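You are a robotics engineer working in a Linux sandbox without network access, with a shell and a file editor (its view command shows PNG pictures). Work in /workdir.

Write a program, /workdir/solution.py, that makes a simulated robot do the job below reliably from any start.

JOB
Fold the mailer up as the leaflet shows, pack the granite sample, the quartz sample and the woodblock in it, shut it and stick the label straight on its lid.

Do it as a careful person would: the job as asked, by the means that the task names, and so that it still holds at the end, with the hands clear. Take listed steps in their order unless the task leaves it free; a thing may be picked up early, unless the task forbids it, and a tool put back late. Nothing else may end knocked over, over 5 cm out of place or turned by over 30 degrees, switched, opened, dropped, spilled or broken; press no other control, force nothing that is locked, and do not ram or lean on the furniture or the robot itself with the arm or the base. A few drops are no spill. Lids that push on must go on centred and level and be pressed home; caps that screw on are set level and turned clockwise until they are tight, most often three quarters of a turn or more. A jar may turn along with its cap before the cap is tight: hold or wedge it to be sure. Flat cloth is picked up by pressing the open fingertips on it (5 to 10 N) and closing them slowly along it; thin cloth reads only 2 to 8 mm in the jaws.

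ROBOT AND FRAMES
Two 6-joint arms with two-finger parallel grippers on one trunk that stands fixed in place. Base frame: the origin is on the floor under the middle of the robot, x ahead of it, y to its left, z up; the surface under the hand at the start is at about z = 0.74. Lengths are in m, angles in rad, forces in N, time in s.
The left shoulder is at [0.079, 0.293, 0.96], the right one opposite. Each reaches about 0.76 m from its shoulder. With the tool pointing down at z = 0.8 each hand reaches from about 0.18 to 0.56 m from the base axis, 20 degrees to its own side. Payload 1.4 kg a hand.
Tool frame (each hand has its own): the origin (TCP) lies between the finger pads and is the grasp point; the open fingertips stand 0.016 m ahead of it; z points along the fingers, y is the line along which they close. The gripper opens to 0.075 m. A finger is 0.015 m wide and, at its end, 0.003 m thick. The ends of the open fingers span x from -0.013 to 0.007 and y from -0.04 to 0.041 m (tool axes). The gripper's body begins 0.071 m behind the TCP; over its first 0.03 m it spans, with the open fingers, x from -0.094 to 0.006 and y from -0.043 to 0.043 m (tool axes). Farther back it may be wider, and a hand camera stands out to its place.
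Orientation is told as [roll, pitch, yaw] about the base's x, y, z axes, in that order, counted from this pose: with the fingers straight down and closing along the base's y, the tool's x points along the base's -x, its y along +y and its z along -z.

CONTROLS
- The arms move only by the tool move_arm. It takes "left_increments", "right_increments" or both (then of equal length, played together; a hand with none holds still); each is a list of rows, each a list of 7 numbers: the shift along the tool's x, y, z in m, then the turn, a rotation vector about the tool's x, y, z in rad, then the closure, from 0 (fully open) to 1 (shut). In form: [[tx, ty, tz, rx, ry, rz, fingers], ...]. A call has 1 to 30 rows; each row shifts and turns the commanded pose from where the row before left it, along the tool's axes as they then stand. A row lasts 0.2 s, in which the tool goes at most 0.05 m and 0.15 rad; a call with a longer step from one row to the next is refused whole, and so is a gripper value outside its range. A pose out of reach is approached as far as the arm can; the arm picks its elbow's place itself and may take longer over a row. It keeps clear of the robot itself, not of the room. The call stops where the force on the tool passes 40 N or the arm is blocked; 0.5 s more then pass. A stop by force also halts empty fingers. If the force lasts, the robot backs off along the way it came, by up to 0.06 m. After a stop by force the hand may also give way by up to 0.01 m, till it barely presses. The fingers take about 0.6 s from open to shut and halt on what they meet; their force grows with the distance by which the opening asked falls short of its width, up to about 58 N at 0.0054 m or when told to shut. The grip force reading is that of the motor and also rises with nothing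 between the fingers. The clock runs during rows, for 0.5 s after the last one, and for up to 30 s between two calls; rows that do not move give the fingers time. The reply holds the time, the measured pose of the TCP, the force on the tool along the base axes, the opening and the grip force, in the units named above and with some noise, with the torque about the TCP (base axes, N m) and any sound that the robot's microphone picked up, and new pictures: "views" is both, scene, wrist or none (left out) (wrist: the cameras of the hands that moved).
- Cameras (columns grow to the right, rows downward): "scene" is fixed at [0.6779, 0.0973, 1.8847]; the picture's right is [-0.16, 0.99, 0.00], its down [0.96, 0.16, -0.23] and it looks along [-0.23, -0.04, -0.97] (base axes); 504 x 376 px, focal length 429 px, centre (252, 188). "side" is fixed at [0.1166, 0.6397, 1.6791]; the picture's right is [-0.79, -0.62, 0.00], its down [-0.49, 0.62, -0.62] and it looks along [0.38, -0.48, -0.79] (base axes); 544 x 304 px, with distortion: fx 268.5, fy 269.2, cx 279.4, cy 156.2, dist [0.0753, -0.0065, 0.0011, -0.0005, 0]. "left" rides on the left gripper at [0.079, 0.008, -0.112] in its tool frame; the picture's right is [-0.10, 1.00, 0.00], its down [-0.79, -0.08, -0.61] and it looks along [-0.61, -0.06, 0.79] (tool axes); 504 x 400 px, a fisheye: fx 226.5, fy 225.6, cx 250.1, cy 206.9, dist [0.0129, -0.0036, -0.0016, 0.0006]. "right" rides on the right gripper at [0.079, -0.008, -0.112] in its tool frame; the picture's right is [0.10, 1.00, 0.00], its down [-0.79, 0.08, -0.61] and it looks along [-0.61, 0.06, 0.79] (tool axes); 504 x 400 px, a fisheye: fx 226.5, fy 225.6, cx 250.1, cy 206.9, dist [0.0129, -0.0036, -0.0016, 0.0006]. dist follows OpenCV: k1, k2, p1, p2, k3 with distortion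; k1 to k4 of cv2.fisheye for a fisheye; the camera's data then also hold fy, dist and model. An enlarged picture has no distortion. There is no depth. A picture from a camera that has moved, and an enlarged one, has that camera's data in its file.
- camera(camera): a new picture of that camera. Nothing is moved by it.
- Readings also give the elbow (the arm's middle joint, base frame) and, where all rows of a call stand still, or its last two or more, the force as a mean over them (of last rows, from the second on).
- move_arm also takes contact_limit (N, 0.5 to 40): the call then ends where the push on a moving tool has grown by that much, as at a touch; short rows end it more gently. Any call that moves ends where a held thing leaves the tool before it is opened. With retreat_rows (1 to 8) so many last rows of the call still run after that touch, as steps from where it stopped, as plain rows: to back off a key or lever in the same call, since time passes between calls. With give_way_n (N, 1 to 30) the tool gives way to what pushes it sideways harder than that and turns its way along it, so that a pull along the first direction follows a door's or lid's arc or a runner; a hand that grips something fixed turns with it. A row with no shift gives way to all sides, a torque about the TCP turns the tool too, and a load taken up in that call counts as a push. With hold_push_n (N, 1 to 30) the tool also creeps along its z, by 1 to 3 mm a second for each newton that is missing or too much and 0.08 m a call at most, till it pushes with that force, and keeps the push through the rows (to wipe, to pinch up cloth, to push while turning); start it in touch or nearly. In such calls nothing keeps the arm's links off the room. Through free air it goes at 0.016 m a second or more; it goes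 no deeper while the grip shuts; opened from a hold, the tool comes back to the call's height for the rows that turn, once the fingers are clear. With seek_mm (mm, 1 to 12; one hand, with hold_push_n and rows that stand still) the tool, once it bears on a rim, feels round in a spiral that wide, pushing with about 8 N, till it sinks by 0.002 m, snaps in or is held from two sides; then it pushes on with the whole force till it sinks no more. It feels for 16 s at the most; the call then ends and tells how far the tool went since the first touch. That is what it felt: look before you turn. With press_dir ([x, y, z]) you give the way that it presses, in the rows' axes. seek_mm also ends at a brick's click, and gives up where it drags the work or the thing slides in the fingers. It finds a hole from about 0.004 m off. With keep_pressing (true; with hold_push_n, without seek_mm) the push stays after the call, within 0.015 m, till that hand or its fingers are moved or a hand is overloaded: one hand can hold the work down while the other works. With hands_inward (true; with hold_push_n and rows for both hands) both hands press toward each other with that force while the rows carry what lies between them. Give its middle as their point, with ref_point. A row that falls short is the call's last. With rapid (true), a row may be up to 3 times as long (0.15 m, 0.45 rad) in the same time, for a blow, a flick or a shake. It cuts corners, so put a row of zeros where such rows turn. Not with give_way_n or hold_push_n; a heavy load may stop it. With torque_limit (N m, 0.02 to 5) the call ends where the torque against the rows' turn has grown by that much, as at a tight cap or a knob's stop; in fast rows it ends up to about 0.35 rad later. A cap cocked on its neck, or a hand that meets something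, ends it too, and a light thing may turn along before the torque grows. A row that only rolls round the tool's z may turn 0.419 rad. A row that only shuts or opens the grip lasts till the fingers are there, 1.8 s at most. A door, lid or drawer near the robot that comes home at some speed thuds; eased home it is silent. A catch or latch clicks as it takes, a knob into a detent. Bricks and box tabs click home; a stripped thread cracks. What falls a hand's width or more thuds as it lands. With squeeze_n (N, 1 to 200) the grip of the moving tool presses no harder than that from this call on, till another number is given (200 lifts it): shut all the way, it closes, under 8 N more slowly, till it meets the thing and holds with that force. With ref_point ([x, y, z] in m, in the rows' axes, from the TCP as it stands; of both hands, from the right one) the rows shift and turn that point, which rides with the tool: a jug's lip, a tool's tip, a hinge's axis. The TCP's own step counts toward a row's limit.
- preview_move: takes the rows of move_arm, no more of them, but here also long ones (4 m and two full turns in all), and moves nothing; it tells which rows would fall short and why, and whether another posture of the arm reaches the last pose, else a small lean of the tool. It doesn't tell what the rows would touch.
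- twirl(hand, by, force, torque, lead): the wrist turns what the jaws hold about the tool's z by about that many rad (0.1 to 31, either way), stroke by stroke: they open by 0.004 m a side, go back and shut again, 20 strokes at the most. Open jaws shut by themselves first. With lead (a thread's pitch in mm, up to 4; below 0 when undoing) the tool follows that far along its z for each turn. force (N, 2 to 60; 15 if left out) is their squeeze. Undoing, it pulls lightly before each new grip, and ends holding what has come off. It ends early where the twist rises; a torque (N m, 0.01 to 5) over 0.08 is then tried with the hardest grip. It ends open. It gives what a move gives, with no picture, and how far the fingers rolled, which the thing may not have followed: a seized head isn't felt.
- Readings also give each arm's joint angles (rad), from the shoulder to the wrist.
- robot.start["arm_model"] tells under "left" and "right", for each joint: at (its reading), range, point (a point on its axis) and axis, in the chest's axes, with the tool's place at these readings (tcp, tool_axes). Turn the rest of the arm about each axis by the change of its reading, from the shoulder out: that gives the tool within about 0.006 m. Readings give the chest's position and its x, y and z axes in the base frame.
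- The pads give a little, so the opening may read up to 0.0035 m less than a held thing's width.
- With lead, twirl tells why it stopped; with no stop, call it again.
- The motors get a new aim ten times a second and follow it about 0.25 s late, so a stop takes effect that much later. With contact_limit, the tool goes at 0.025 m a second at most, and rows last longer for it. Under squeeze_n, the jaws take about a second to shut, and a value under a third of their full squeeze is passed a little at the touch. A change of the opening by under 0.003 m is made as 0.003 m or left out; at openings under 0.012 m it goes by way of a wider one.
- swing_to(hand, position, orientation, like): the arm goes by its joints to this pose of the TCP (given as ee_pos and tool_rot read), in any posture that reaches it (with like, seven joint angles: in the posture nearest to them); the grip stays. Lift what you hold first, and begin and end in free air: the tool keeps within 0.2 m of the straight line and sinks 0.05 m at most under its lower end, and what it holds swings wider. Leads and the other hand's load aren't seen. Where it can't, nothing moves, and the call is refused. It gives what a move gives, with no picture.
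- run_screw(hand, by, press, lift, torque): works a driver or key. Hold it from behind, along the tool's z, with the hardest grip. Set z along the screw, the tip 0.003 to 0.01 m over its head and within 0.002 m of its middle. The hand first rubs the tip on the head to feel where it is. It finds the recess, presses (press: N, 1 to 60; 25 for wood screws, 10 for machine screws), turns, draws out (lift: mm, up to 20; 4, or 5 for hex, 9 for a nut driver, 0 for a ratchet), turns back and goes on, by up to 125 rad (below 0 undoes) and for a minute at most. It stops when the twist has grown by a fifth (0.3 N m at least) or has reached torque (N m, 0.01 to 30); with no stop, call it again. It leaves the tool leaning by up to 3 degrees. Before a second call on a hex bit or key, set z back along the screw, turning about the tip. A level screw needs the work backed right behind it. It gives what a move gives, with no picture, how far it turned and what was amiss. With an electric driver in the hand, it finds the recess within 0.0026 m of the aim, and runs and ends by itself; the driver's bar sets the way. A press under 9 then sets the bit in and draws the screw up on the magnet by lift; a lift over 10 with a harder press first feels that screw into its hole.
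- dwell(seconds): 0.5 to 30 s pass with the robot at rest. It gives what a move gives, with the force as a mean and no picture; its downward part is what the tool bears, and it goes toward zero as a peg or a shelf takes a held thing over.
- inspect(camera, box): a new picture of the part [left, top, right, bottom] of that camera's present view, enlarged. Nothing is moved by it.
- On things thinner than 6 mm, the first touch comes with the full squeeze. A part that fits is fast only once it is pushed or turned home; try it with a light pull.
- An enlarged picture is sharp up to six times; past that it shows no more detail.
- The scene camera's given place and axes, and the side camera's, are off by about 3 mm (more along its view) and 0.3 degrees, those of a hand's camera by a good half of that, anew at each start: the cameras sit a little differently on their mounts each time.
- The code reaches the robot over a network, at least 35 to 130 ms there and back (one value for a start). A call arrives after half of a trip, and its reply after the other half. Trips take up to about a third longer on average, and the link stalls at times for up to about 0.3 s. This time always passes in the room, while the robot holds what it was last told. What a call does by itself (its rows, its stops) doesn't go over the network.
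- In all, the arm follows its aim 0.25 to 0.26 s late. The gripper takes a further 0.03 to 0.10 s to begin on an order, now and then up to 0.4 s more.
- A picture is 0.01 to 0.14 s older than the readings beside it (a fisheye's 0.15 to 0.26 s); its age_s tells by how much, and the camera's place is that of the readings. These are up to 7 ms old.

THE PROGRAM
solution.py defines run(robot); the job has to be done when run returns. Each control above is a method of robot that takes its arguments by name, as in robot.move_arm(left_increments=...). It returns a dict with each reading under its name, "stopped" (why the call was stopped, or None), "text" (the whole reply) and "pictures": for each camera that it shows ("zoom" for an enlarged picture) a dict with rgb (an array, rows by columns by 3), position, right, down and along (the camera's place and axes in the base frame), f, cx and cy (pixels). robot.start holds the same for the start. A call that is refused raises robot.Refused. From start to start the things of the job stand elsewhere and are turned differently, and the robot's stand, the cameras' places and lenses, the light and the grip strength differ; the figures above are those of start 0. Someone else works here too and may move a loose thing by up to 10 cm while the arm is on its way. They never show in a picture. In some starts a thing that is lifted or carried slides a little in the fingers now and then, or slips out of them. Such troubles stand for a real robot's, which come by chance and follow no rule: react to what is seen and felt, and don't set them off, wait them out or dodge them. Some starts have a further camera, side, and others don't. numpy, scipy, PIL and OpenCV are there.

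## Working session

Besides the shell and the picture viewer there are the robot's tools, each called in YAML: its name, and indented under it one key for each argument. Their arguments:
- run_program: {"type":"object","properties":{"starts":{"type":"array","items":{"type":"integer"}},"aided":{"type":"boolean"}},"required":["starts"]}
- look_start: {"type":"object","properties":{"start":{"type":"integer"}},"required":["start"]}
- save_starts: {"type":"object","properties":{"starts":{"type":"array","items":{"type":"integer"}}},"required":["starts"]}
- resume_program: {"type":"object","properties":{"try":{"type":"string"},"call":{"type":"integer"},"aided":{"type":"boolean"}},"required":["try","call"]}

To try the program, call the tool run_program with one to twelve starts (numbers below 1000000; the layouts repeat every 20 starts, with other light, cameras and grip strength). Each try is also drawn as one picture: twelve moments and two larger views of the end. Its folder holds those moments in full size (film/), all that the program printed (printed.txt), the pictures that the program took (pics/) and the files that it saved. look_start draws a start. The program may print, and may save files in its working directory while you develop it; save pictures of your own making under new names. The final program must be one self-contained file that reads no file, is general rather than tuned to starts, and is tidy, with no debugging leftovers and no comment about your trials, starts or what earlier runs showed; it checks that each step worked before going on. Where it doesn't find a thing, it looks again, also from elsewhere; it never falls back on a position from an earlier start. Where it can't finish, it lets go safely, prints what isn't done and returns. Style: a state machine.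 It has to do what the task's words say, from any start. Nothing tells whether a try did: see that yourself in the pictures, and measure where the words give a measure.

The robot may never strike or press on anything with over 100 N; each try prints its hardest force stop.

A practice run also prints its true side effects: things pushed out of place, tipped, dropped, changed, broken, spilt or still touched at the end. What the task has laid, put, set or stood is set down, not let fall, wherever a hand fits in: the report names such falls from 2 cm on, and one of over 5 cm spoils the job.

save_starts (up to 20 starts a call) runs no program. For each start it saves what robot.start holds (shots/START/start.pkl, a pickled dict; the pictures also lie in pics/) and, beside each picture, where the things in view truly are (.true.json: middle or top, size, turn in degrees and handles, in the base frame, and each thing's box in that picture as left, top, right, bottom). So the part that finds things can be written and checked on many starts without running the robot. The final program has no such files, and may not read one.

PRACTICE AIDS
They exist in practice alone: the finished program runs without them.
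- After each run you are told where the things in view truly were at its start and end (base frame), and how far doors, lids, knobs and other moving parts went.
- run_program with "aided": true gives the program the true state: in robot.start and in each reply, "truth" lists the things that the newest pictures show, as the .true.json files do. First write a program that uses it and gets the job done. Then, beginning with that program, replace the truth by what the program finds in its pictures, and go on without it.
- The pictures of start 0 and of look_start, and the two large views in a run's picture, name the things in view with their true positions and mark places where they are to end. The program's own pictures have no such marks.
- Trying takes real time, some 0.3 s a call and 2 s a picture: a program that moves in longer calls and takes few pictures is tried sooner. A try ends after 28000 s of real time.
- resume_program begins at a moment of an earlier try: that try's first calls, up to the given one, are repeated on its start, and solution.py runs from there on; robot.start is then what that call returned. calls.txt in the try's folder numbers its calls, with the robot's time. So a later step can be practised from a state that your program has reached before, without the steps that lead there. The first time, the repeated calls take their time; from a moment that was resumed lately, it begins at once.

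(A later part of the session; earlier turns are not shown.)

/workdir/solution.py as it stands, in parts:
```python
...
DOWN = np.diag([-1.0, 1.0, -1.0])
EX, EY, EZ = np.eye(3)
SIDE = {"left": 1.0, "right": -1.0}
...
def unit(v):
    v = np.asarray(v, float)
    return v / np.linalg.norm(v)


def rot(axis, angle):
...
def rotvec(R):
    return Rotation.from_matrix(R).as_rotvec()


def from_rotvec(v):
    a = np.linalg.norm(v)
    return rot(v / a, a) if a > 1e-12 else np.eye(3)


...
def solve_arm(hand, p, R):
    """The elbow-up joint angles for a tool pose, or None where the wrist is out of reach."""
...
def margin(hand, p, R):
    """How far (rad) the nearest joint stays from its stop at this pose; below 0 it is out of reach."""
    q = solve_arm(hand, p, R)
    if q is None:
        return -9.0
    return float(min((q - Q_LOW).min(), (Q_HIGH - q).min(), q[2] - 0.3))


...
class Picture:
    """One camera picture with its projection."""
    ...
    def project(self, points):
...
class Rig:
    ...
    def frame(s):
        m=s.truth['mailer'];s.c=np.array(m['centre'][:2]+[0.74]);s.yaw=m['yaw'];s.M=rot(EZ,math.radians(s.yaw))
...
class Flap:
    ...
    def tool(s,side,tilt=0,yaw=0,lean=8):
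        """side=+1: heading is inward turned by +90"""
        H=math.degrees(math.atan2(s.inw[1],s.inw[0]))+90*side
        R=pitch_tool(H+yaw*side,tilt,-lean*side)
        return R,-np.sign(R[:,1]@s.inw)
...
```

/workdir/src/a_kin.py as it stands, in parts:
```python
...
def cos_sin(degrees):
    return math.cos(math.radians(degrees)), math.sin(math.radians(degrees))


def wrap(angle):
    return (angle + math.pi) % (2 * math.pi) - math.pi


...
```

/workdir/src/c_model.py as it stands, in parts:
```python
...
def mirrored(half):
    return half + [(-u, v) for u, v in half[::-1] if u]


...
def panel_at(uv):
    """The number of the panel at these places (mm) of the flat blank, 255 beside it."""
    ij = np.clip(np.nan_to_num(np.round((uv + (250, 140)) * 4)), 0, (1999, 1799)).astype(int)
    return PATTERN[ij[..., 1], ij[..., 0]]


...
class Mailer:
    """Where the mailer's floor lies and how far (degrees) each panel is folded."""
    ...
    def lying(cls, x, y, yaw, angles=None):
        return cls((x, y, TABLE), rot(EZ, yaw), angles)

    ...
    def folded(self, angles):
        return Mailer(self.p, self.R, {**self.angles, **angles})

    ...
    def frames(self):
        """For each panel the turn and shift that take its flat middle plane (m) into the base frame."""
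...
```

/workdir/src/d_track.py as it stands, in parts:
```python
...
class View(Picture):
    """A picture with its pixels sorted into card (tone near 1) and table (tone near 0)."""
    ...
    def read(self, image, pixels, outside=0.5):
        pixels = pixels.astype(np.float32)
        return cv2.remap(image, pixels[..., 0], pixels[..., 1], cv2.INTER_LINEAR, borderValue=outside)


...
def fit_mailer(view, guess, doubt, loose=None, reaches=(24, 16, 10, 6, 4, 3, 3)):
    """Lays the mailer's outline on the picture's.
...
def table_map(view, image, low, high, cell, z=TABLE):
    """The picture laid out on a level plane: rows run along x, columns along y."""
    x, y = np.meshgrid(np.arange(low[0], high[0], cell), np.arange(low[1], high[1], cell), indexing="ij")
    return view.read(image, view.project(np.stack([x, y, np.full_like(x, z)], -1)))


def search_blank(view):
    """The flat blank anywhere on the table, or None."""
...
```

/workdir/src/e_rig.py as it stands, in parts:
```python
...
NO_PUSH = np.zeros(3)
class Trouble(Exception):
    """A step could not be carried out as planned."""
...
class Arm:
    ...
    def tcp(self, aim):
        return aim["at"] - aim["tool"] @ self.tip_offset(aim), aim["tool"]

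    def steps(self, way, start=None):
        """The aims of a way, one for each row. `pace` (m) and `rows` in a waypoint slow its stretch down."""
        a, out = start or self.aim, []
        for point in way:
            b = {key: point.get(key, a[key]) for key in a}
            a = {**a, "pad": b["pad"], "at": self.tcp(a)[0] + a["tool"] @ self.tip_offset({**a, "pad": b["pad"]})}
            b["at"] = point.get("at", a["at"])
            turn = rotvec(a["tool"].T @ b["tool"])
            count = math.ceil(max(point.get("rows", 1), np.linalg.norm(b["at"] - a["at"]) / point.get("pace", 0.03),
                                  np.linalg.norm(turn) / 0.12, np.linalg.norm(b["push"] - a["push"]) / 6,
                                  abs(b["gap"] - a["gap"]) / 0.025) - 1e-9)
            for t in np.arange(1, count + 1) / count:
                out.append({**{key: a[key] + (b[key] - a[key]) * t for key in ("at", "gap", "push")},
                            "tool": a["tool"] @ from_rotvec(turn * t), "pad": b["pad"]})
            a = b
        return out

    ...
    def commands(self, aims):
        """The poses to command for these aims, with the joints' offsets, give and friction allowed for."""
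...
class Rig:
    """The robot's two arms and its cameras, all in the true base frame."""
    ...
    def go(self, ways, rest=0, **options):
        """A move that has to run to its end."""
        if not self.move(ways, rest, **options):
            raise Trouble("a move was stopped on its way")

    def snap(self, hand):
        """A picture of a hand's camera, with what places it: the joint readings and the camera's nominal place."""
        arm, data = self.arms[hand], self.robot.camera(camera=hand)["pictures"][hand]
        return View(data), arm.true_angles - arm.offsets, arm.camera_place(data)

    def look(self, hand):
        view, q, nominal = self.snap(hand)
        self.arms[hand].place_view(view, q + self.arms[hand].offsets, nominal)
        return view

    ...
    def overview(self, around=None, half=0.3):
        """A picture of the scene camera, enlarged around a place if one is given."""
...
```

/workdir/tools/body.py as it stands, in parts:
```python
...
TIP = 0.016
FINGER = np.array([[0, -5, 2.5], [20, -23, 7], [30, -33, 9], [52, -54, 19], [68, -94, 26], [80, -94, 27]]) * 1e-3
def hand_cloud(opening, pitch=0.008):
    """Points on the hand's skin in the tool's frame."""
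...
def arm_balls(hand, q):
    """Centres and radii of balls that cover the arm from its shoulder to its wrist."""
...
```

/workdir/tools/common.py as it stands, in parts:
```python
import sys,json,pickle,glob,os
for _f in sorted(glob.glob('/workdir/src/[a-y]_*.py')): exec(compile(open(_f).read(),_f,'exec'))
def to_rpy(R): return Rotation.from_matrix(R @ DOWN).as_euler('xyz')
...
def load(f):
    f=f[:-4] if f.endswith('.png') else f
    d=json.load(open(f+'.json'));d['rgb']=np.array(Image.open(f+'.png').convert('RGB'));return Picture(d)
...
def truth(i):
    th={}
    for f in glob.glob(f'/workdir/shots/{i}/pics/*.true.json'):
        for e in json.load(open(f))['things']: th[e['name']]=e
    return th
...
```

View /workdir/view/a.png

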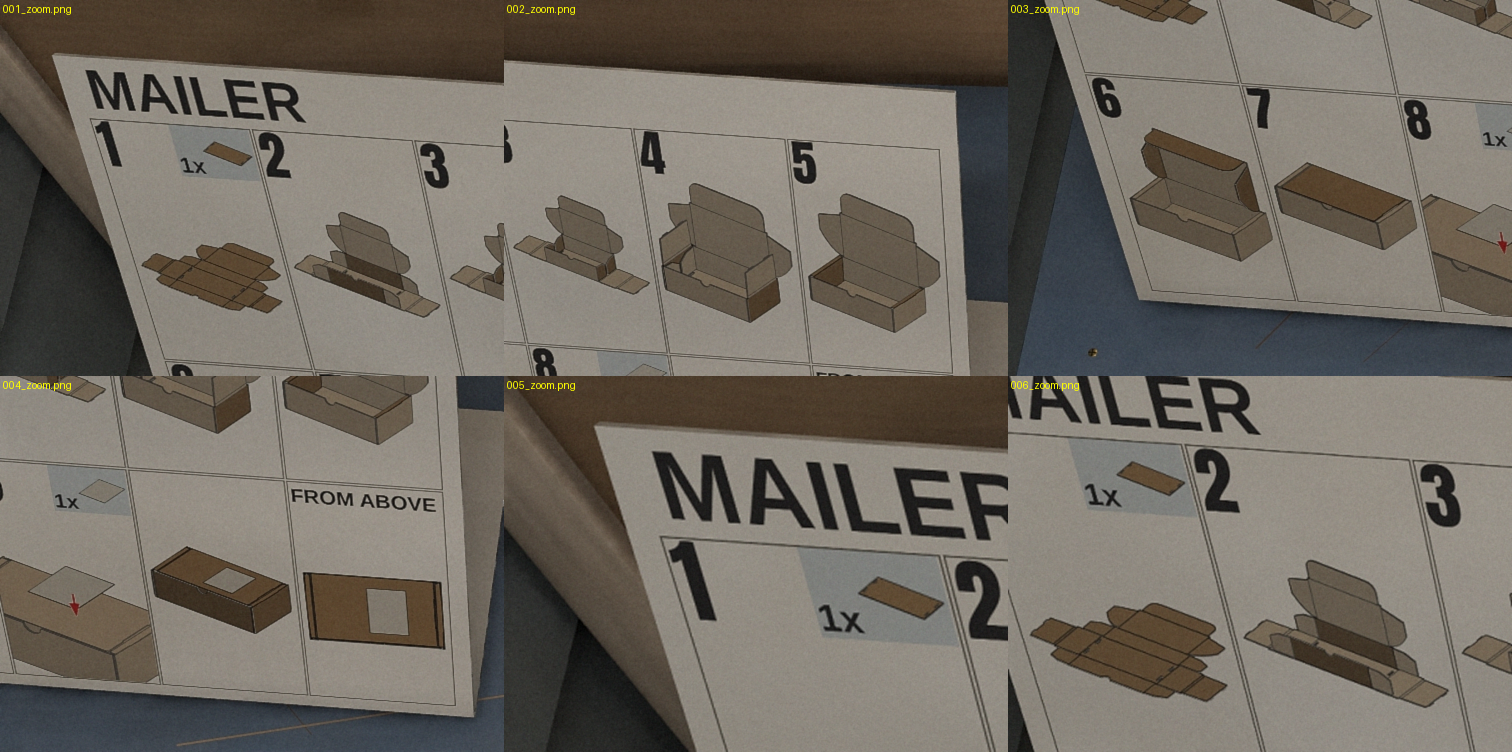

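```bash
cd /workdir; python3 - <<'E'
exec(open('tools/common.py').read())
ims=[]
for i in range(20):
    st=pickle.load(open(f'shots/{i}/start.pkl','rb'))
    v=View(st['pictures']['scene'])
    m=table_map(v,v.rgb,(0.0,-0.85),(1.15,0.85),0.004)[::-1,::-1]
    im=Image.fromarray(np.ascontiguousarray(m));d=ImageDraw.Draw(im)
    for y in (-0.6,-0.3,0,0.3,0.6): d.line([(0.85-y)/0.004,0,(0.85-y)/0.004,300],fill=(255,255,0) if y==0 else (0,200,200))
    for x in (0.2,0.4,0.6,0.8): d.line([0,(1.15-x)/0.004,430,(1.15-x)/0.004],fill=(0,200,200))
    d.text((3,3),str(i),fill=(255,255,0));ims.append(im)
    print(i,np.round(st['left_ee_pos'],2),np.round(st['right_ee_pos'],2),np.round(v.position,2),end=' | ' if i%2==0 else '\n')
W,H=ims[0].size
M=Image.new('RGB',(W*5,H*4))
for i,im in enumerate(ims): M.paste(im,(i%5*W,i//5*H))
M.save('view/a.png')
E
```

```text
0 [0.36 0.17 0.96] [ 0.28 -0.44  0.95] [0.68 0.1  1.88] | 1 [0.33 0.3  1.  ] [ 0.27 -0.03  0.96] [0.05 0.13 2.24]
2 [0.24 0.49 0.98] [ 0.32 -0.1   0.95] [0.47 0.02 1.9 ] | 3 [0.35 0.5  0.95] [ 0.34 -0.2   0.96] [ 0.32 -0.12  1.92]
4 [0.26 0.07 1.02] [ 0.35 -0.19  0.96] [ 0.16 -0.06  1.88] | 5 [0.29 0.26 1.01] [ 0.27 -0.03  0.98] [ 0.11 -0.08  1.8 ]
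6 [0.35 0.19 0.96] [ 0.32 -0.1   0.96] [0.1  0.11 1.81] | 7 [0.28 0.19 1.01] [ 0.27 -0.03  0.98] [0.68 0.22 1.89]
8 [0.29 0.16 0.99] [ 0.26 -0.09  1.02] [ 0.25 -0.1   1.89] | 9 [0.33 0.22 1.  ] [ 0.29 -0.42  0.98] [ 0.46 -0.02  2.34]
10 [0.3  0.3  0.96] [ 0.3  -0.4   0.95] [0.3  0.07 1.91] | 11 [0.31 0.11 0.98] [ 0.31 -0.12  0.96] [ 0.78 -0.03  1.87]
12 [0.3  0.14 0.98] [ 0.26 -0.1   1.01] [ 0.72 -0.06  1.87] | 13 [0.31 0.3  0.96] [ 0.31 -0.37  0.95] [ 0.07 -0.08  2.24]
14 [0.3  0.14 0.98] [ 0.32 -0.11  0.96] [0.65 0.05 1.93] | 15 [0.29 0.56 0.96] [ 0.32 -0.08  0.96] [0.31 0.24 1.83]
16 [0.32 0.23 0.99] [ 0.32 -0.08  0.95] [0.   0.01 2.24] | 17 [0.35 0.17 0.96] [ 0.26 -0.07  0.98] [0.06 0.5  2.21]
18 [0.31 0.29 0.99] [ 0.27 -0.03  0.95] [0.37 0.04 1.88] | 19 [0.33 0.3  0.96] [ 0.27 -0.01  0.95] [ 0.2  -0.16  2.21]
```

View /workdir/view/a.png

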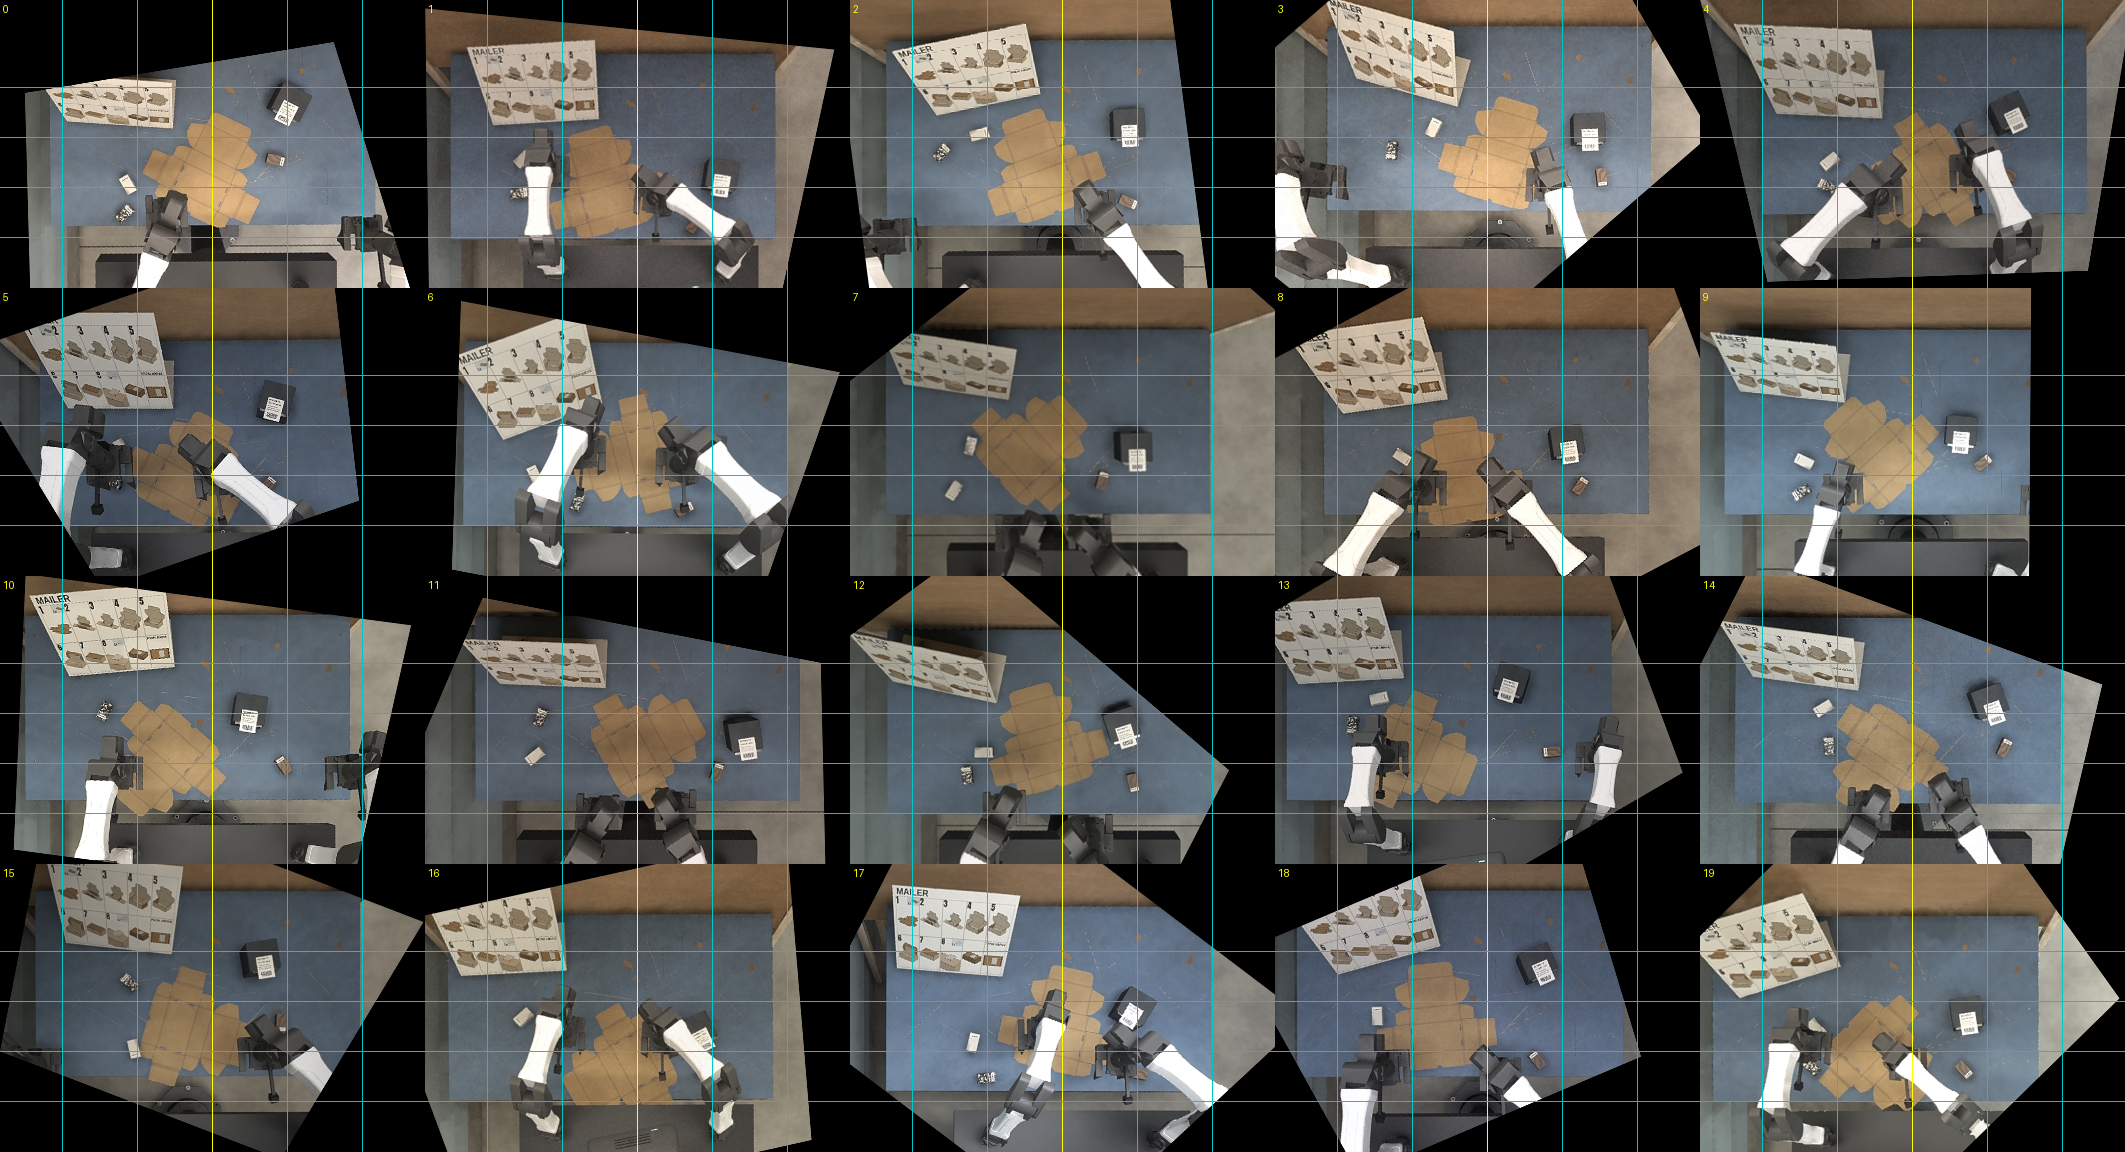

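```bash
cd /workdir; python3 - <<'E'
import re
s=open('src/e_rig.py').read()
s=s.replace('''            turn = rotvec(a["tool"].T @ b["tool"])
''','''            turn = rotvec(a["tool"].T @ b["tool"])
            if np.linalg.norm(turn) > 2:
                turn = max(turn, turn - 2 * math.pi * unit(turn), key=lambda t: margin(
                    self.hand, (self.tcp(a)[0] + self.tcp(b)[0]) / 2, a["tool"] @ from_rotvec(t / 2)))
''')
open('src/e_rig.py','w').write(s)
s=open('tools/common.py').read()
s=s.replace("for _f in sorted(glob.glob('/workdir/src/[a-y]_*.py')): exec(compile(open(_f).read(),_f,'exec'))",
"_src=''.join(open(_f).read() for _f in sorted(glob.glob('/workdir/src/[a-y]_*.py')));open('/tmp/all.py','w').write(_src);exec(compile(_src,'/tmp/all.py','exec'))")
open('tools/common.py','w').write(s)
E
cat > src/g_work.py <<'E'


OTHER = {"left": "right", "right": "left"}
SHOULDER = {hand: np.array([0.06, 0.3 * s, 0.96]) for hand, s in SIDE.items()}


def easy_tool(hand, at, least=0.0):
    """The tool as it reaches a place most easily: turned away from the shoulder, tilted more the farther it is."""
    x, y, _ = at - SHOULDER[hand]
    return tool(math.degrees(math.atan2(y, x)), max(least, np.interp(math.hypot(x, y), (0.38, 0.62), (0, 40))))


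class Flap:
    """A panel that turns about its crease, from `out` toward `up`; all in the mailer's frame (mm, degrees, N)."""

    def __init__(self, crease, out, length, up=(0, 0, 1)):
        self.crease, self.out, self.up = np.array(crease, float), np.array(out, float), np.array(up, float)
        self.length = length

    def along(self, angle):
        c, s = cos_sin(angle)
        return self.out * c + self.up * s

    def at(self, angle, radius, behind=0.0):
        return self.crease + self.along(angle) * radius - self.along(angle + 90) * behind

    def push(self, angle, inward, onward):
        return self.along(angle + 90) * onward - self.along(angle) * inward


def sweep(first, last, step):
    return np.linspace(first, last, math.ceil(abs(last - first) / step) + 1)


def land(u, v, z=CARD, push=4.0, over=110.0, **aim):
    """The way down onto a level surface, ending with a push on it."""
    return [dict(at=(u, v, over), push=(0, 0, 0), **aim), dict(at=(u, v, z + 14)), dict(at=(u, v, z - 1), pace=4),
            dict(push=(0, 0, -push))]


class Bench:
    """Moves and looks in the mailer's own frame.

    Ways are written for the right hand as the one that acts and the left as its helper, in mm, degrees and N,
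    with the tool as (heading, tilt, lean) and a heading of 0 toward the lid. For the left hand they are mirrored."""

    def __init__(self, robot):
        self.rig = Rig(robot)
        self.arms = self.rig.arms
        self.mailer = None
        self.hand = "right"

    def to_base(self, point):
        flip, out = np.array([-SIDE[self.hand], 1, 1]), dict(point)
        if "at" in point:
            out["at"] = self.mailer.at(*flip * point["at"])
        if "push" in point:
            out["push"] = self.mailer.R @ (flip * point["push"])
        if "tool" in point:
            R = point["tool"] if np.ndim(point["tool"]) == 2 else tool(*point["tool"])
            mirror = np.diag([1, flip[0], 1])
            out["tool"] = self.mailer.R @ rot(EZ, math.pi / 2) @ mirror @ R @ mirror
        for key, factor in (("pad", int(flip[0])), ("gap", MM), ("pace", MM)):
            if key in point:
                out[key] = point[key] * factor
        return out

    def ways(self, act, helper):
        return {hand: [self.to_base(p) for p in way]
                for hand, way in ((self.hand, act), (OTHER[self.hand], helper)) if way}

    def work(self, act=(), helper=(), rest=0, **options):
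        self.rig.go(self.ways(act, helper), rest, **options)

    def place_of(self, hand):
        """Where a hand's fingertips are, as the ways name places."""
        return (self.arms[hand].tip - self.mailer.p) @ self.mailer.R / MM * (-SIDE[self.hand], 1, 1)

    def aim_of(self, hand):
        return (self.arms[hand].aim["at"] - self.mailer.p) @ self.mailer.R / MM * (-SIDE[self.hand], 1, 1)

    def lift_off(self, hand, height=110.0):
        """The way straight up from wherever the hand is."""
        u, v, z = self.aim_of(hand)
        return [dict(push=(0, 0, 0)), dict(at=(u, v, max(z, height)))]

    def park(self, *hands):
        """Takes hands up and back to their own sides, out of the scene camera's way."""
        ways = {}
        for hand in hands:
            at = self.arms[hand].aim["at"]
            ways[hand] = [dict(push=NO_PUSH), dict(at=np.r_[at[:2], max(at[2], 0.88)], pace=0.04),
                          dict(at=np.array([0.21, 0.46 * SIDE[hand], 0.93]), tool=tool(40 * SIDE[hand]), pad=0, pace=0.04)]
        self.rig.go(ways)

    def observe(self, hand=None, expect=None, spread=8.0):
        """Finds the mailer anew in a picture, and the angles of the panels that `expect` has guesses for."""
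        view = self.rig.look(hand) if hand else self.rig.overview(self.mailer.at(0, 47, 0))
        expect = expect or {}
        doubt = np.diag([0.008, 0.008, 0.001, 0.003, 0.003, 0.04]) ** 2
        seen, _, agreeing = fit_mailer(view, self.mailer.folded(expect), doubt, dict.fromkeys(expect, spread))
        if agreeing >= 40:
            self.mailer = Mailer(seen.p, rot(EZ, seen.yaw), seen.angles)
        return agreeing
E
cat > src/h_job.py <<'E'


class Job(Bench):
    """The steps of the job. Each state returns the name of the next one."""

    def survey(self):
        self.park(*SIDE)
        self.rig.overview()
        self.mailer = search_blank(self.rig.scene)
        if self.mailer is None:
            raise Trouble("the blank is not to be seen")
        return "calibrate"

    def calibrate(self):
        scene, shots = self.rig.overview(self.mailer.at(0, 47, 0), 0.33), []
        middle = self.mailer.at(0, 47, 0)
        for hand, s in SIDE.items():
            for heading, tilt, lean, x, y, z in ((0, 10, 0, 0.32, 0.10, 0.84), (20, 30, -20, 0.46, 0.04, 0.81),
                                                 (55, 5, 20, 0.38, 0.00, 0.80), (95, 30, 0, 0.42, 0.07, 0.81),
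                                                 (110, 8, -15, 0.30, 0.03, 0.80), (50, 20, 0, 0.34, 0.12, 0.84)):
                at = np.array([x, s * max(y + s * middle[1], -0.06), z])
                self.rig.go({hand: [dict(at=at, tool=tool(-s * heading, tilt, -s * lean), gap=0.0)]}, rest=2)
                shots.append((hand, *self.rig.snap(hand)))
            self.park(hand)
        self.mailer, used = self.rig.calibrate(shots, scene, self.mailer)
        if used < 3:
            raise Trouble("the hand cameras do not find the blank")
        return "place"

    def stroke(self, goal):
        """Slides and turns the flat blank to a pose close by, with a fingertip of each hand pressed on it."""
        start, turn = self.mailer, wrap(goal.yaw - self.mailer.yaw)
        count = math.ceil(max(abs(turn) / 0.06, np.linalg.norm(goal.p - start.p) / 0.012, 3))
        poses = []
        for t in np.linspace(0, 1, count + 1):
            R = rot(EZ, start.yaw + turn * t)
            poses.append(Mailer(start.at(0, 47, 0) * (1 - t) + goal.at(0, 47, 0) * t - R[:, 1] * 47 * MM, R))
        spots = [(s * u, v) for s in (-1, 1) for u, v in ((140, 0), (75, -30), (75, 30), (70, -90), (70, 90), (65, 190))]
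        paths = [np.array([pose.at(u, v, CARD - 1) for pose in poses]) for u, v in spots + [(0, 200), (0, -85)]]

        def merit(left, right):
            reach = max(np.linalg.norm(path - SHOULDER[hand], axis=1).max() for hand, path in zip(SIDE, (left, right)))
            nearest = min(left[:, 0].min(), right[:, 0].min()) - self.edge
            return min((left - right)[:, 1].min() - 0.14, 0.62 - reach, 2 * (nearest - 0.02))

        chosen = dict(zip(SIDE, max(((a, b) for a in paths for b in paths), key=lambda pair: merit(*pair))))
        ways = {}
        for hand, path in chosen.items():
            far = path[np.argmax(np.linalg.norm(path - SHOULDER[hand], axis=1))]
            R = tool(-15 * SIDE[hand], np.interp(np.linalg.norm((far - SHOULDER[hand])[:2]), (0.36, 0.6), (5, 38)))
            ways[hand] = [dict(at=path[0] + 0.09 * EZ, tool=R, gap=0.0, pad=0), dict(at=path[0] + 0.014 * EZ)]
        self.rig.go(ways)
        for hand, path in chosen.items():
            ways[hand] = [dict(at=path[0], pace=0.004), dict(push=-5 * EZ, rows=2)]
            for before, at in zip(path, path[1:]):
                slide = at - before
                ways[hand].append(dict(at=at, push=2.5 * slide / (np.linalg.norm(slide) + 0.002) - 5 * EZ))
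            ways[hand] += [dict(rows=2), dict(push=NO_PUSH), dict(at=path[-1] + 0.09 * EZ)]
        self.rig.go(ways)
        self.mailer = goal

    def place(self):
        for _ in range(2):
            self.stroke(self.goal)
            self.hand = "right"
            self.observe("right")
            if abs(wrap(self.goal.yaw - self.mailer.yaw)) < 0.06 and np.linalg.norm(self.goal.p - self.mailer.p) < 0.015:
                break
        return "front_wall"

    def pry(self, flap, name, inward, onward, top):
        """Lifts a flat panel's edge by the friction of an open finger's pad, far enough for its crease to keep some."""
        reach, outside = flap.length, flap.at(0, flap.length + 11)
        self.work([dict(at=(*outside[:2], 14)), dict(at=(*outside[:2], -1), pace=4), dict(push=(0, 0, -4))], rest=1)
        way = [dict(at=flap.at(0, reach + 5, 1.5), push=(0, 0, -2), rows=2),
               dict(at=flap.at(0, reach, 1.5), push=flap.push(0, 4, -2), rows=3),
               dict(push=flap.push(0, inward, -2), rows=3)]
        way += [dict(at=flap.at(a, reach) - (0, 0, 1.5), push=flap.push(a, inward, onward * min(1, 0.3 + a / 13)))
                for a in sweep(0, top, 3)[1:]]
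        self.work(way, rest=2)
        self.note("pried")
        self.work([dict(push=(0, 0, 0), rows=2), dict(at=flap.at(top, reach + 14), rows=2)], rest=2)
        self.observe(self.hand, {name: 0.58 * top - 7.6})
        return self.mailer.angles[name]

    def catch(self, flap, angle, last=50):
        """The way that takes a raised edge onto the pad of an open finger and pushes it on to `last`."""
        reach = flap.length
        edge = flap.at(angle, reach)[2]
        under = np.array([0, 0, min(15, edge - 2)])
        beside = flap.at(0, reach + 10)
        return [dict(at=(*beside[:2], edge - under[2] + 1), push=(0, 0, 0), pace=8),
                dict(at=flap.at(angle, reach) - under, push=flap.push(angle, 2, 0), pace=5)] + [
            dict(at=flap.at(a, reach) - under, push=flap.push(a, 2, 0.04 * reach)) for a in sweep(angle, last, 7)[1:]]

    def front_wall(self):
        self.hand = "right"
        flap = Flap((PRY_U, -59, 1.5), (0, -1, 0), 63)
        self.work([dict(at=flap.at(0, 74, -60), tool=(108, 8, -8), pad=1, gap=50, push=(0, 0, 0))],
                  [dict(at=(*HOLD_AT, 90), tool=HOLD_TOOL, gap=0, pad=0)], rest=2)
        self.observe(self.hand)
        self.work(helper=land(*HOLD_AT, push=26, over=60))
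        for inward in (9, 12):
            angle = self.pry(flap, "front", inward, 2.5, 39)
            if angle > 7:
                break
        else:
            raise Trouble("the front wall does not come up")
        flap = Flap((70, -59, 1.5), (0, -1, 0), 63)
        self.work([dict(at=flap.at(0, 80, -25), tool=(90, 30, -8))], [dict(push=(0, 0, -18))])
        self.work(self.catch(flap, angle))
        self.note("caught")
        self.work([dict(at=flap.at(a, 50, 1.5), push=flap.push(a, 0, 3.2), **({"gap": 0} if a > 95 else {}))
                   for a in sweep(58, 172, 8)] + [dict(push=(0, 0, -6), rows=3)])
        self.note("folded")
        self.work([dict(at=flap.at(a, 50, 1.5), push=(0, 0, 0)) for a in sweep(172, 70, 15)] + [dict(at=flap.at(70, 110))], rest=2)
        self.observe(self.hand, {"front": 90})
        return None
E
cat > dev.py <<'E'


import base64, pickle, time, traceback
np.set_printoptions(precision=1, suppress=True, linewidth=200)
LOG = open("log.txt", "w")
def log(*a): print(*a, file=LOG, flush=True)
SHORT = {"front": "front wall", "back": "back wall", "lid": "lid", "tuck": "tuck flap"}
for _s in SIDE:
    SHORT.update({_s + " front ear": _s + " front ear", _s + " back ear": _s + " back ear", _s + " outer": _s + " outer wall",
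                  _s + " top": _s + " wall top", _s + " inner": _s + " inner wall", _s + " wing": _s + " lid wing"})
def abbr(n): return "".join(w[0] for w in n.split()) if " " in n else n[:4]


class Tap:
    """Counts calls and keeps the truth."""
    def __init__(s, robot, n=0):
        s.r, s.n, s.start, s.Refused, s.truth, s.t = robot, n, robot.start, robot.Refused, {}, robot.start.get("t", 0)
        s.keep(robot.start)
    def keep(s, r):
        if r.get("truth"): s.truth = {e["name"]: e for e in r["truth"]}
        s.t = r.get("t", s.t)
    def __getattr__(s, name):
        def call(**k):
            s.n += 1
            r = getattr(s.r, name)(**k); s.keep(r)
            if name not in ("camera", "inspect"):
                for l in r["text"].split("\n"):
                    if not l.startswith(("t:", "left_", "right_", "chest")) and "joints allow" not in l and l.strip(): log("   TEXT #%d" % s.n, l[:200])
            return r
        return call


class Dev(Job):
    def __init__(s, robot):
        s.tap = Tap(robot); super().__init__(s.tap); s.seen = []
    def true_angles(s):
        return {n: s.tap.truth["mailer " + t]["now"] for n, t in SHORT.items() if "mailer " + t in s.tap.truth}
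    def true_pose(s):
        m = s.tap.truth.get("mailer")
        if not m or s.mailer is None: return ""
        return "pose err %s %.1f tilt %s" % ((s.mailer.at(0, 0, 1.5) - m["centre"]) @ s.mailer.R * 1000, math.degrees(wrap(s.mailer.yaw - math.radians(m["yaw"]))), m.get("tilt"))
    def hands(s):
        out = ""
        for h in (s.hand, OTHER[s.hand]):
            a = s.arms[h]
            if h == s.hand or np.any(a.aim["push"]):
                out += " %s %s d%s F%s w%.1f" % (h[0], np.round(s.aim_of(h)).astype(int), np.round(s.place_of(h) - s.aim_of(h)).astype(int), np.round(a.push @ s.mailer.R * (-SIDE[s.hand], 1, 1)).astype(int), a.width * 1000)
        return out
    def note(s, tag, cams=None):
        if "dry" in s.tap.start: return
        angles, pose, first = {}, "", s.tap.n + 1
        for c in cams or (s.hand,):
            if c in SIDE: s.rig.look(c)
            elif c in s.cams:
                pic = Picture(s.cams[c]); p = s.mailer.at(0, 20, 40); u, v = pic.project(p); k = 0.2 * pic.f[0] / np.linalg.norm(p - pic.position); H, W = pic.rgb.shape[:2]
                s.tap.inspect(camera=c, box=[int(max(0, u - k * W / H)), int(max(0, v - k)), int(min(W, u + k * W / H)), int(min(H, v + k))])
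            angles.update(s.true_angles()); pose = s.true_pose() or pose
        log("%s #%d t%.0f" % (tag, first, s.tap.t) + s.hands(), "|", " ".join("%s=%.0f" % (abbr(n), a) for n, a in angles.items() if abs(a) > 1 or abs(s.mailer.angles[n]) > 1), "|", pose)
    def observe(s, hand=None, expect=None, *a, **k):
        if "dry" in s.tap.start:
            s.mailer = s.mailer.folded(expect or {}); return 200
        n = super().observe(hand, expect, *a, **k); t = s.true_angles()
        log("  look #%d %s n=%d" % (s.tap.n, hand, n), " ".join("%s %.0f/%s" % (abbr(m), s.mailer.angles[m], "%.0f" % t[m] if m in t else "?") for m in NAMES[1:] if m in (expect or {}) or abs(t.get(m, s.mailer.angles[m]) - s.mailer.angles[m]) > 3), s.true_pose())
        if CHEAT: s.mailer = s.mailer.folded(t)
        return n
    def save(s, state):
        keep = {k: v for k, v in s.__dict__.items() if k not in ("tap", "rig", "arms", "cams", "mailer", "goal")}
        arms = {h: {k: v for k, v in a.__dict__.items()} for h, a in s.arms.items()}
        for a in arms.values(): a["reading"] = {k: v for k, v in a["reading"].items() if k not in ("pictures", "text", "truth")}
        cams = {c: {k: v for k, v in d.items() if k != "rgb"} | {"shape": np.shape(d["rgb"])} for c, d in s.cams.items()}
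        m = s.mailer and (s.mailer.p, s.mailer.R, s.mailer.angles)
        pickle.dump(dict(state=state, n=s.tap.n, t=s.tap.t, keep=keep, arms=arms, cams=cams, mailer=m, scene_error=s.rig.scene_error), open("state_%03d_%s.pkl" % (s.tap.n, state), "wb"))
    def restore(s, d):
        s.__dict__.update(d["keep"]); s.tap.n = d["n"]; s.mailer = Mailer(*d["mailer"]); s.rig.scene_error = d["scene_error"]
        for h, a in d["arms"].items(): s.arms[h].__dict__.update(a)
        s.cams = {c: {**v, "rgb": np.zeros(v["shape"], np.uint8) + 50} for c, v in d["cams"].items()}
        s.rig.scene = View(s.cams["scene"]); return d["state"]


LAYOUTS = {(0.40, 0.05): (0.25, 0.04), (0.35, 0.12): (0.19, 0.08), (0.41, 0.06): (0.25, 0.06), (0.45, -0.04): (0.30, -0.03), (0.45, 0.02): (0.24, 0.01),
           (0.46, 0.19): (0.30, 0.12), (0.36, 0.13): (0.22, 0.10), (0.34, 0.09): (0.24, 0.02), (0.43, 0.05): (0.25, 0.0)}
def run(robot):
    job = Dev(robot); state = "survey"
    if "scene" in robot.start.get("pictures", {}) and robot.start.get("t", 0) == 0:
        job.cams = {c: d for c, d in robot.start["pictures"].items() if c in ("scene", "side")}
        c = np.array(job.tap.truth["mailer"]["centre"][:2]) if "mailer" in job.tap.truth else np.zeros(2)
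        job.edge, cy = LAYOUTS[min(LAYOUTS, key=lambda k: np.linalg.norm(c - k))]
        job.goal = Mailer.lying(max(0.38, job.edge + 0.145), cy, -math.pi / 2)
    else:
        saved = [pickle.loads(base64.b64decode(b)) for b in SAVED]
        key = lambda r: np.r_[r["left_ee_pos"], r["right_ee_pos"]]
        state = job.restore(min(saved, key=lambda d: np.linalg.norm(key(d["arms"]["left"]["reading"]) - key(robot.start)) if "left_ee_pos" in robot.start else 0))
    try:
        while state and state != STOP:
            log("== %s #%d t%.0f" % (state, job.tap.n, job.tap.t)); state = getattr(job, state)()
            job.tap.dwell(seconds=0.5); job.save(state)
    except Exception as e:
        log(traceback.format_exc() if not isinstance(e, Trouble) else "TROUBLE %s" % e); print("FAILED in", state, e); job.note("failed", ("left", "right", "side"))
E
cat > tools/build.py <<'E'
"""build.py [stop=STATE] [cheat=0] [state pkl files...] -> solution.py (dev build)"""
import sys,glob,base64,os
opt=dict(a.split('=',1) for a in sys.argv[1:] if '=' in a)
src=''.join(open(f).read() for f in sorted(glob.glob('/workdir/src/[a-y]_*.py')))
saved=[base64.b64encode(open(a,'rb').read()).decode() for a in sys.argv[1:] if '=' not in a]
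src+='\n\nSTOP=%r\nCHEAT=%s\nSAVED=%r\n'%(opt.get('stop','-'),opt.get('cheat','1'),saved)+open('/workdir/dev.py').read()
if os.path.exists('/workdir/over.py'): src+='\n'+open('/workdir/over.py').read()
open('/workdir/solution.py','w').write(src)
E
cat > over.py <<'E'
PRY_U=45;HOLD_AT=(-40,18);HOLD_TOOL=(-90,35,0)
E
cat > tools/dry.py <<'E'
"""dry.py STATE cx cy [yaw=-90] [angles as name:deg ...] [stop=STATE] : runs states without physics, reports tight spots"""
import sys,os,pickle,functools,warnings,inspect as _i
warnings.simplefilter('ignore')
os.makedirs('/tmp/dry',exist_ok=True);os.chdir('/tmp/dry')
exec(compile(open('/workdir/solution.py').read(),'solution.py','exec'));exec(open('/workdir/tools/body.py').read())
@functools.lru_cache(None)
def cloud(w): return hand_cloud(w*0.001)
def gaps(st):
    C={};B={};out={}
    for h,(p,R,w) in st.items():
        C[h]=cloud(int(round(w*200))*5)@R.T+p;q=solve_arm(h,p,R);out['m'+h[0]]=margin(h,p,R)*1000/17.45
        B[h]=arm_balls(h,q) if q is not None else np.array([[0,0,5.,0]]*9)
        out['cam'+h[0]]=(C[h][-12:,2].min()-0.74)*1000
        allp=np.r_[np.c_[C[h],np.zeros(len(C[h]))],B[h][8:]]
        d=np.maximum(np.abs(allp[:,:3]-[0.0,0,0.865])-[0.13,0.39,0.025],0);out['body'+h[0]]=(np.linalg.norm(d,axis=1)-allp[:,3]).min()*1000
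    d=cKDTree(C['left']).query(C['right'],distance_upper_bound=0.06)[0].min()
    for a,b in (('left','right'),('right','left')):
        d=min(d,(cKDTree(C[a]).query(B[b][:,:3])[0]-B[b][:,3]).min())
    d=min(d,(np.linalg.norm(B['left'][:,None,:3]-B['right'][None,:,:3],axis=2)-B['left'][:,None,3]-B['right'][None,:,3]).min())
    out['hh']=d*1000
    return out
_g=np.stack(np.meshgrid(np.arange(-240,240,3.),np.arange(-122,295,3.)),-1).reshape(-1,2);_n=panel_at(_g)
GRID={n:np.r_[_g[_n==i],RIM_PLACE[RIM_PANEL==i]] for i,n in enumerate(NAMES)}
def hand_depth(pts,p,R,w):
    """rough signed distance (mm) of points to the hand"""
    x,y,z=((pts-p)@R).T;h=TIP-z;ay=np.abs(y)
    x0,t=np.interp(h,FINGER[:,0],FINGER[:,1]),np.interp(h,FINGER[:,0],FINGER[:,2])
    fin=np.max([-h,h-0.08,(x0-x)*0.72,x-0.007,w/2-ay,ay-w/2-t],0)
    body=np.max([0.071-h+0.009,h-0.105,-0.096-x,x-0.007,ay-0.043],0)
    cyl=np.max([0.1-h,h-0.21,np.hypot(x+0.044,y)-0.031],0)
    cam=np.max([np.abs(x-0.088)-0.016,ay-0.019,np.abs(h-0.138)-0.016],0)
    rod=np.max([np.abs(x-0.035)-0.05,ay-0.006,np.abs(h-0.138)-0.006],0)
    return np.min([fin,body,cyl,cam,rod],0)*1000
def touching(m,h,p,R,w,lim=3):
    out={}
    q=solve_arm(h,p,R);B=arm_balls(h,q)[8:] if q is not None else np.zeros((0,4))
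    for n,(Rn,pn) in m.frames().items():
        pts=pn+GRID[n]@Rn[:,:2].T*MM;d=hand_depth(pts,p,R,w).min()-1.5
        if len(B) and pts[:,2].max()>0.85: d=min(d,(np.linalg.norm(pts[:,None]-B[:,:3],axis=2)-B[:,3]).min()*1000)
        if d<lim and (pts[:,2].max()>0.75 or d<-3): out[h[0]+':'+abbr(n)]=d
    return out
class Fake:
    class Refused(Exception): pass
    def __init__(s):
        s.start=pickle.load(open('/workdir/shots/2/start.pkl','rb'));s.start['dry']=1
    def dwell(s,**k): return dict(s.start,text='')
    camera=inspect=dwell
def dry_move(s,ways,rest=0,**opt):
    aims={h:s.arms[h].steps(w) for h,w in ways.items()};n=max(map(len,aims.values()))+rest
    plans={h:s.arms[h].commands(a+a[-1:]*(n-len(a))) for h,a in aims.items()};worst={}
    def keep(d,i):
        for k,v in d.items():
            if v<worst.get(k,(999,))[0]: worst[k]=(v,i)
    for i in range(n):
        for h in ways:
            a=s.arms[h];a.commanded,a.drag,a.aim=plans[h][i]
        if i%STRIDE and i<n-1: continue
        keep({k:v for k,v in gaps({h:(*a.commanded,a.aim['gap']) for h,a in s.arms.items()}).items() if k[:3]!='cam'},i)
        keep({k+('' if k[:3]=='cam' else "'"):v for k,v in gaps({h:(*a.tcp(a.aim),a.aim['gap']) for h,a in s.arms.items()}).items()},i)
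        for h in ways:
            if JOB.mailer: keep(touching(JOB.mailer,h,*s.arms[h].tcp(s.arms[h].aim),s.arms[h].aim['gap']),i)
    for h,a in s.arms.items():
        p,R=a.tcp(a.aim);q=solve_arm(h,p,R)
        a.reading={**a.reading,h+'_joint angles':np.insert(q,2,0),h+'_width':a.aim['gap'],h+'_ee_pos':p,h+'_wrist_force':-a.aim['push'],h+'_tool_rot':Rotation.from_matrix(R@DOWN).as_euler('xyz')}
    JOB.tap.t+=0.2*n+0.7
    lim={'m':6,'c':22,'b':15,'h':15}
    bad=' '.join('%s=%.0f@%d'%(k,v,i) for k,(v,i) in worst.items() if ':' in k or v<lim[k[0]])
    fr=[f for f in _i.stack() if f.filename=='solution.py' and f.function not in ('go','work','move','run')]
    if bad: print('  ','<'.join('%s:%d'%(f.function,f.lineno) for f in fr[:2]),JOB.hand[0],'n=%d'%n,bad)
    return True
Rig.move=dry_move;STRIDE=2
def setup(cx,cy,yaw=-90,angles={}):
    global JOB
    JOB=Dev(Fake());JOB.mailer=None;JOB.edge=cx-0.145;JOB.park(*SIDE);JOB.mailer=Mailer.lying(cx,cy,math.radians(yaw),angles);JOB.goal=Mailer.lying(cx,cy,-math.pi/2);return JOB
if __name__=='__main__':
    a=sys.argv[1:];opt=dict(x.split('=') for x in a if '=' in x);full={abbr(n):n for n in NAMES}
    for pos in [x for x in a if ',' in x]:
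        job=setup(*map(float,pos.split(',')),angles={full[x.split(':')[0]]:float(x.split(':')[1]) for x in a if ':' in x});state=a[0];print('--',pos)
        while state and state!=opt.get('stop'):
            t=job.tap.t;name=state;state=getattr(job,state)();print(name,'%.0f s'%(job.tap.t-t))
E
python3 tools/build.py; python3 tools/dry.py place 0.38,0.04 0.445,0.12 0.38,0.12
```

```text
-- 0.38,0.04
place 8 s
   pry:829<front_wall:853 r n=23 hh=15@2 r:fron=-3@4
   front_wall:860 r n=11 r:fron=-3@6
front_wall 29 s
-- 0.445,0.12
place 8 s
   pry:829<front_wall:853 r n=23 hh=14@2 r:fron=-3@4
   front_wall:860 r n=11 r:fron=-3@6
front_wall 29 s
-- 0.38,0.12
place 8 s
   pry:829<front_wall:853 r n=23 hh=6@4 r:fron=-3@4
   front_wall:860 r n=11 r:fron=-3@6
front_wall 29 s
```

```bash
cd /workdir; cat > tools/pose.py <<'E'
__name__='x';exec(open('/workdir/tools/dry.py').read())
def state(job,hand,pt):
    a=job.arms[hand];aim={'pad':0,'push':NO_PUSH,'gap':0.0,**job.to_base(pt)}
    real=(*a.tcp(aim),aim['gap'])
    try: a.aim=aim;cmd=(*a.commands([aim])[0][0],aim['gap'])
    except Trouble: return None
    return real,cmd
def score(job,act,helper):
    """least gaps (mm, margins in deg) for a pair of waypoints"""
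    A,B=state(job,job.hand,act),state(job,OTHER[job.hand],helper)
    if A is None or B is None: return {'reach':-99}
    out={k:v for k,v in gaps({job.hand:A[1],OTHER[job.hand]:B[1]}).items() if k[:3]!='cam'}
    for k,v in gaps({job.hand:A[0],OTHER[job.hand]:B[0]}).items(): out[k]=min(v,out.get(k,999))
    return out
def worst(ds):
    out={}
    for d in ds:
        for k,v in d.items(): out[k]=min(v,out.get(k,999))
    return out
def show(d): return ' '.join('%s=%.0f'%kv for kv in d.items())
JOBS=[setup(cx,cy) for cx,cy in ((0.38,-0.02),(0.38,0.12),(0.445,0.12),(0.445,-0.03))]
E
cat > /tmp/s.py <<'E'
exec(open('/workdir/tools/pose.py').read())
res=[]
for pu in (20,45):
  fl=Flap((pu,-59,1.5),(0,-1,0),63)
  acts=[dict(at=fl.at(a,63),tool=(108,8,-8),pad=1,gap=50,push=fl.push(a,10,2)) for a in (0,39)]
  for hu in (-40,-20,0):
    for hv in (5,25):
      for hd,ti in ((-90,38),(-60,35),(-60,15),(-30,15),(-30,0),(-45,0),(-75,38),(-110,38)):
        w=worst(score(j,a,dict(at=(hu,hv,2),tool=(hd,ti,0),push=(0,0,-26))) for j in JOBS for a in acts)
        if w.get('hh',0)>8 and w['ml']>3: print(pu,hu,hv,hd,ti,show(w))
E
python3 /tmp/s.py
```

```text
20 -40 25 -110 38 mr=38 bodyr=67 ml=14 bodyl=164 hh=10 camr=110 caml=44
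45 -40 5 -90 38 mr=43 bodyr=67 ml=39 bodyl=163 hh=16 camr=110 caml=44
45 -40 5 -75 38 mr=43 bodyr=67 ml=39 bodyl=125 hh=15 camr=110 caml=44
45 -40 5 -110 38 mr=43 bodyr=67 ml=14 bodyl=172 hh=19 camr=110 caml=44
45 -40 25 -90 38 mr=43 bodyr=67 ml=39 bodyl=175 hh=24 camr=110 caml=44
45 -40 25 -60 35 mr=43 bodyr=67 ml=39 bodyl=101 hh=9 camr=110 caml=51
45 -40 25 -75 38 mr=43 bodyr=67 ml=44 bodyl=143 hh=20 camr=110 caml=44
45 -40 25 -110 38 mr=43 bodyr=67 ml=14 bodyl=164 hh=32 camr=110 caml=44
45 -20 5 -110 38 mr=43 bodyr=67 ml=18 bodyl=165 hh=10 camr=110 caml=44
45 -20 25 -110 38 mr=43 bodyr=67 ml=17 bodyl=157 hh=17 camr=110 caml=44
```

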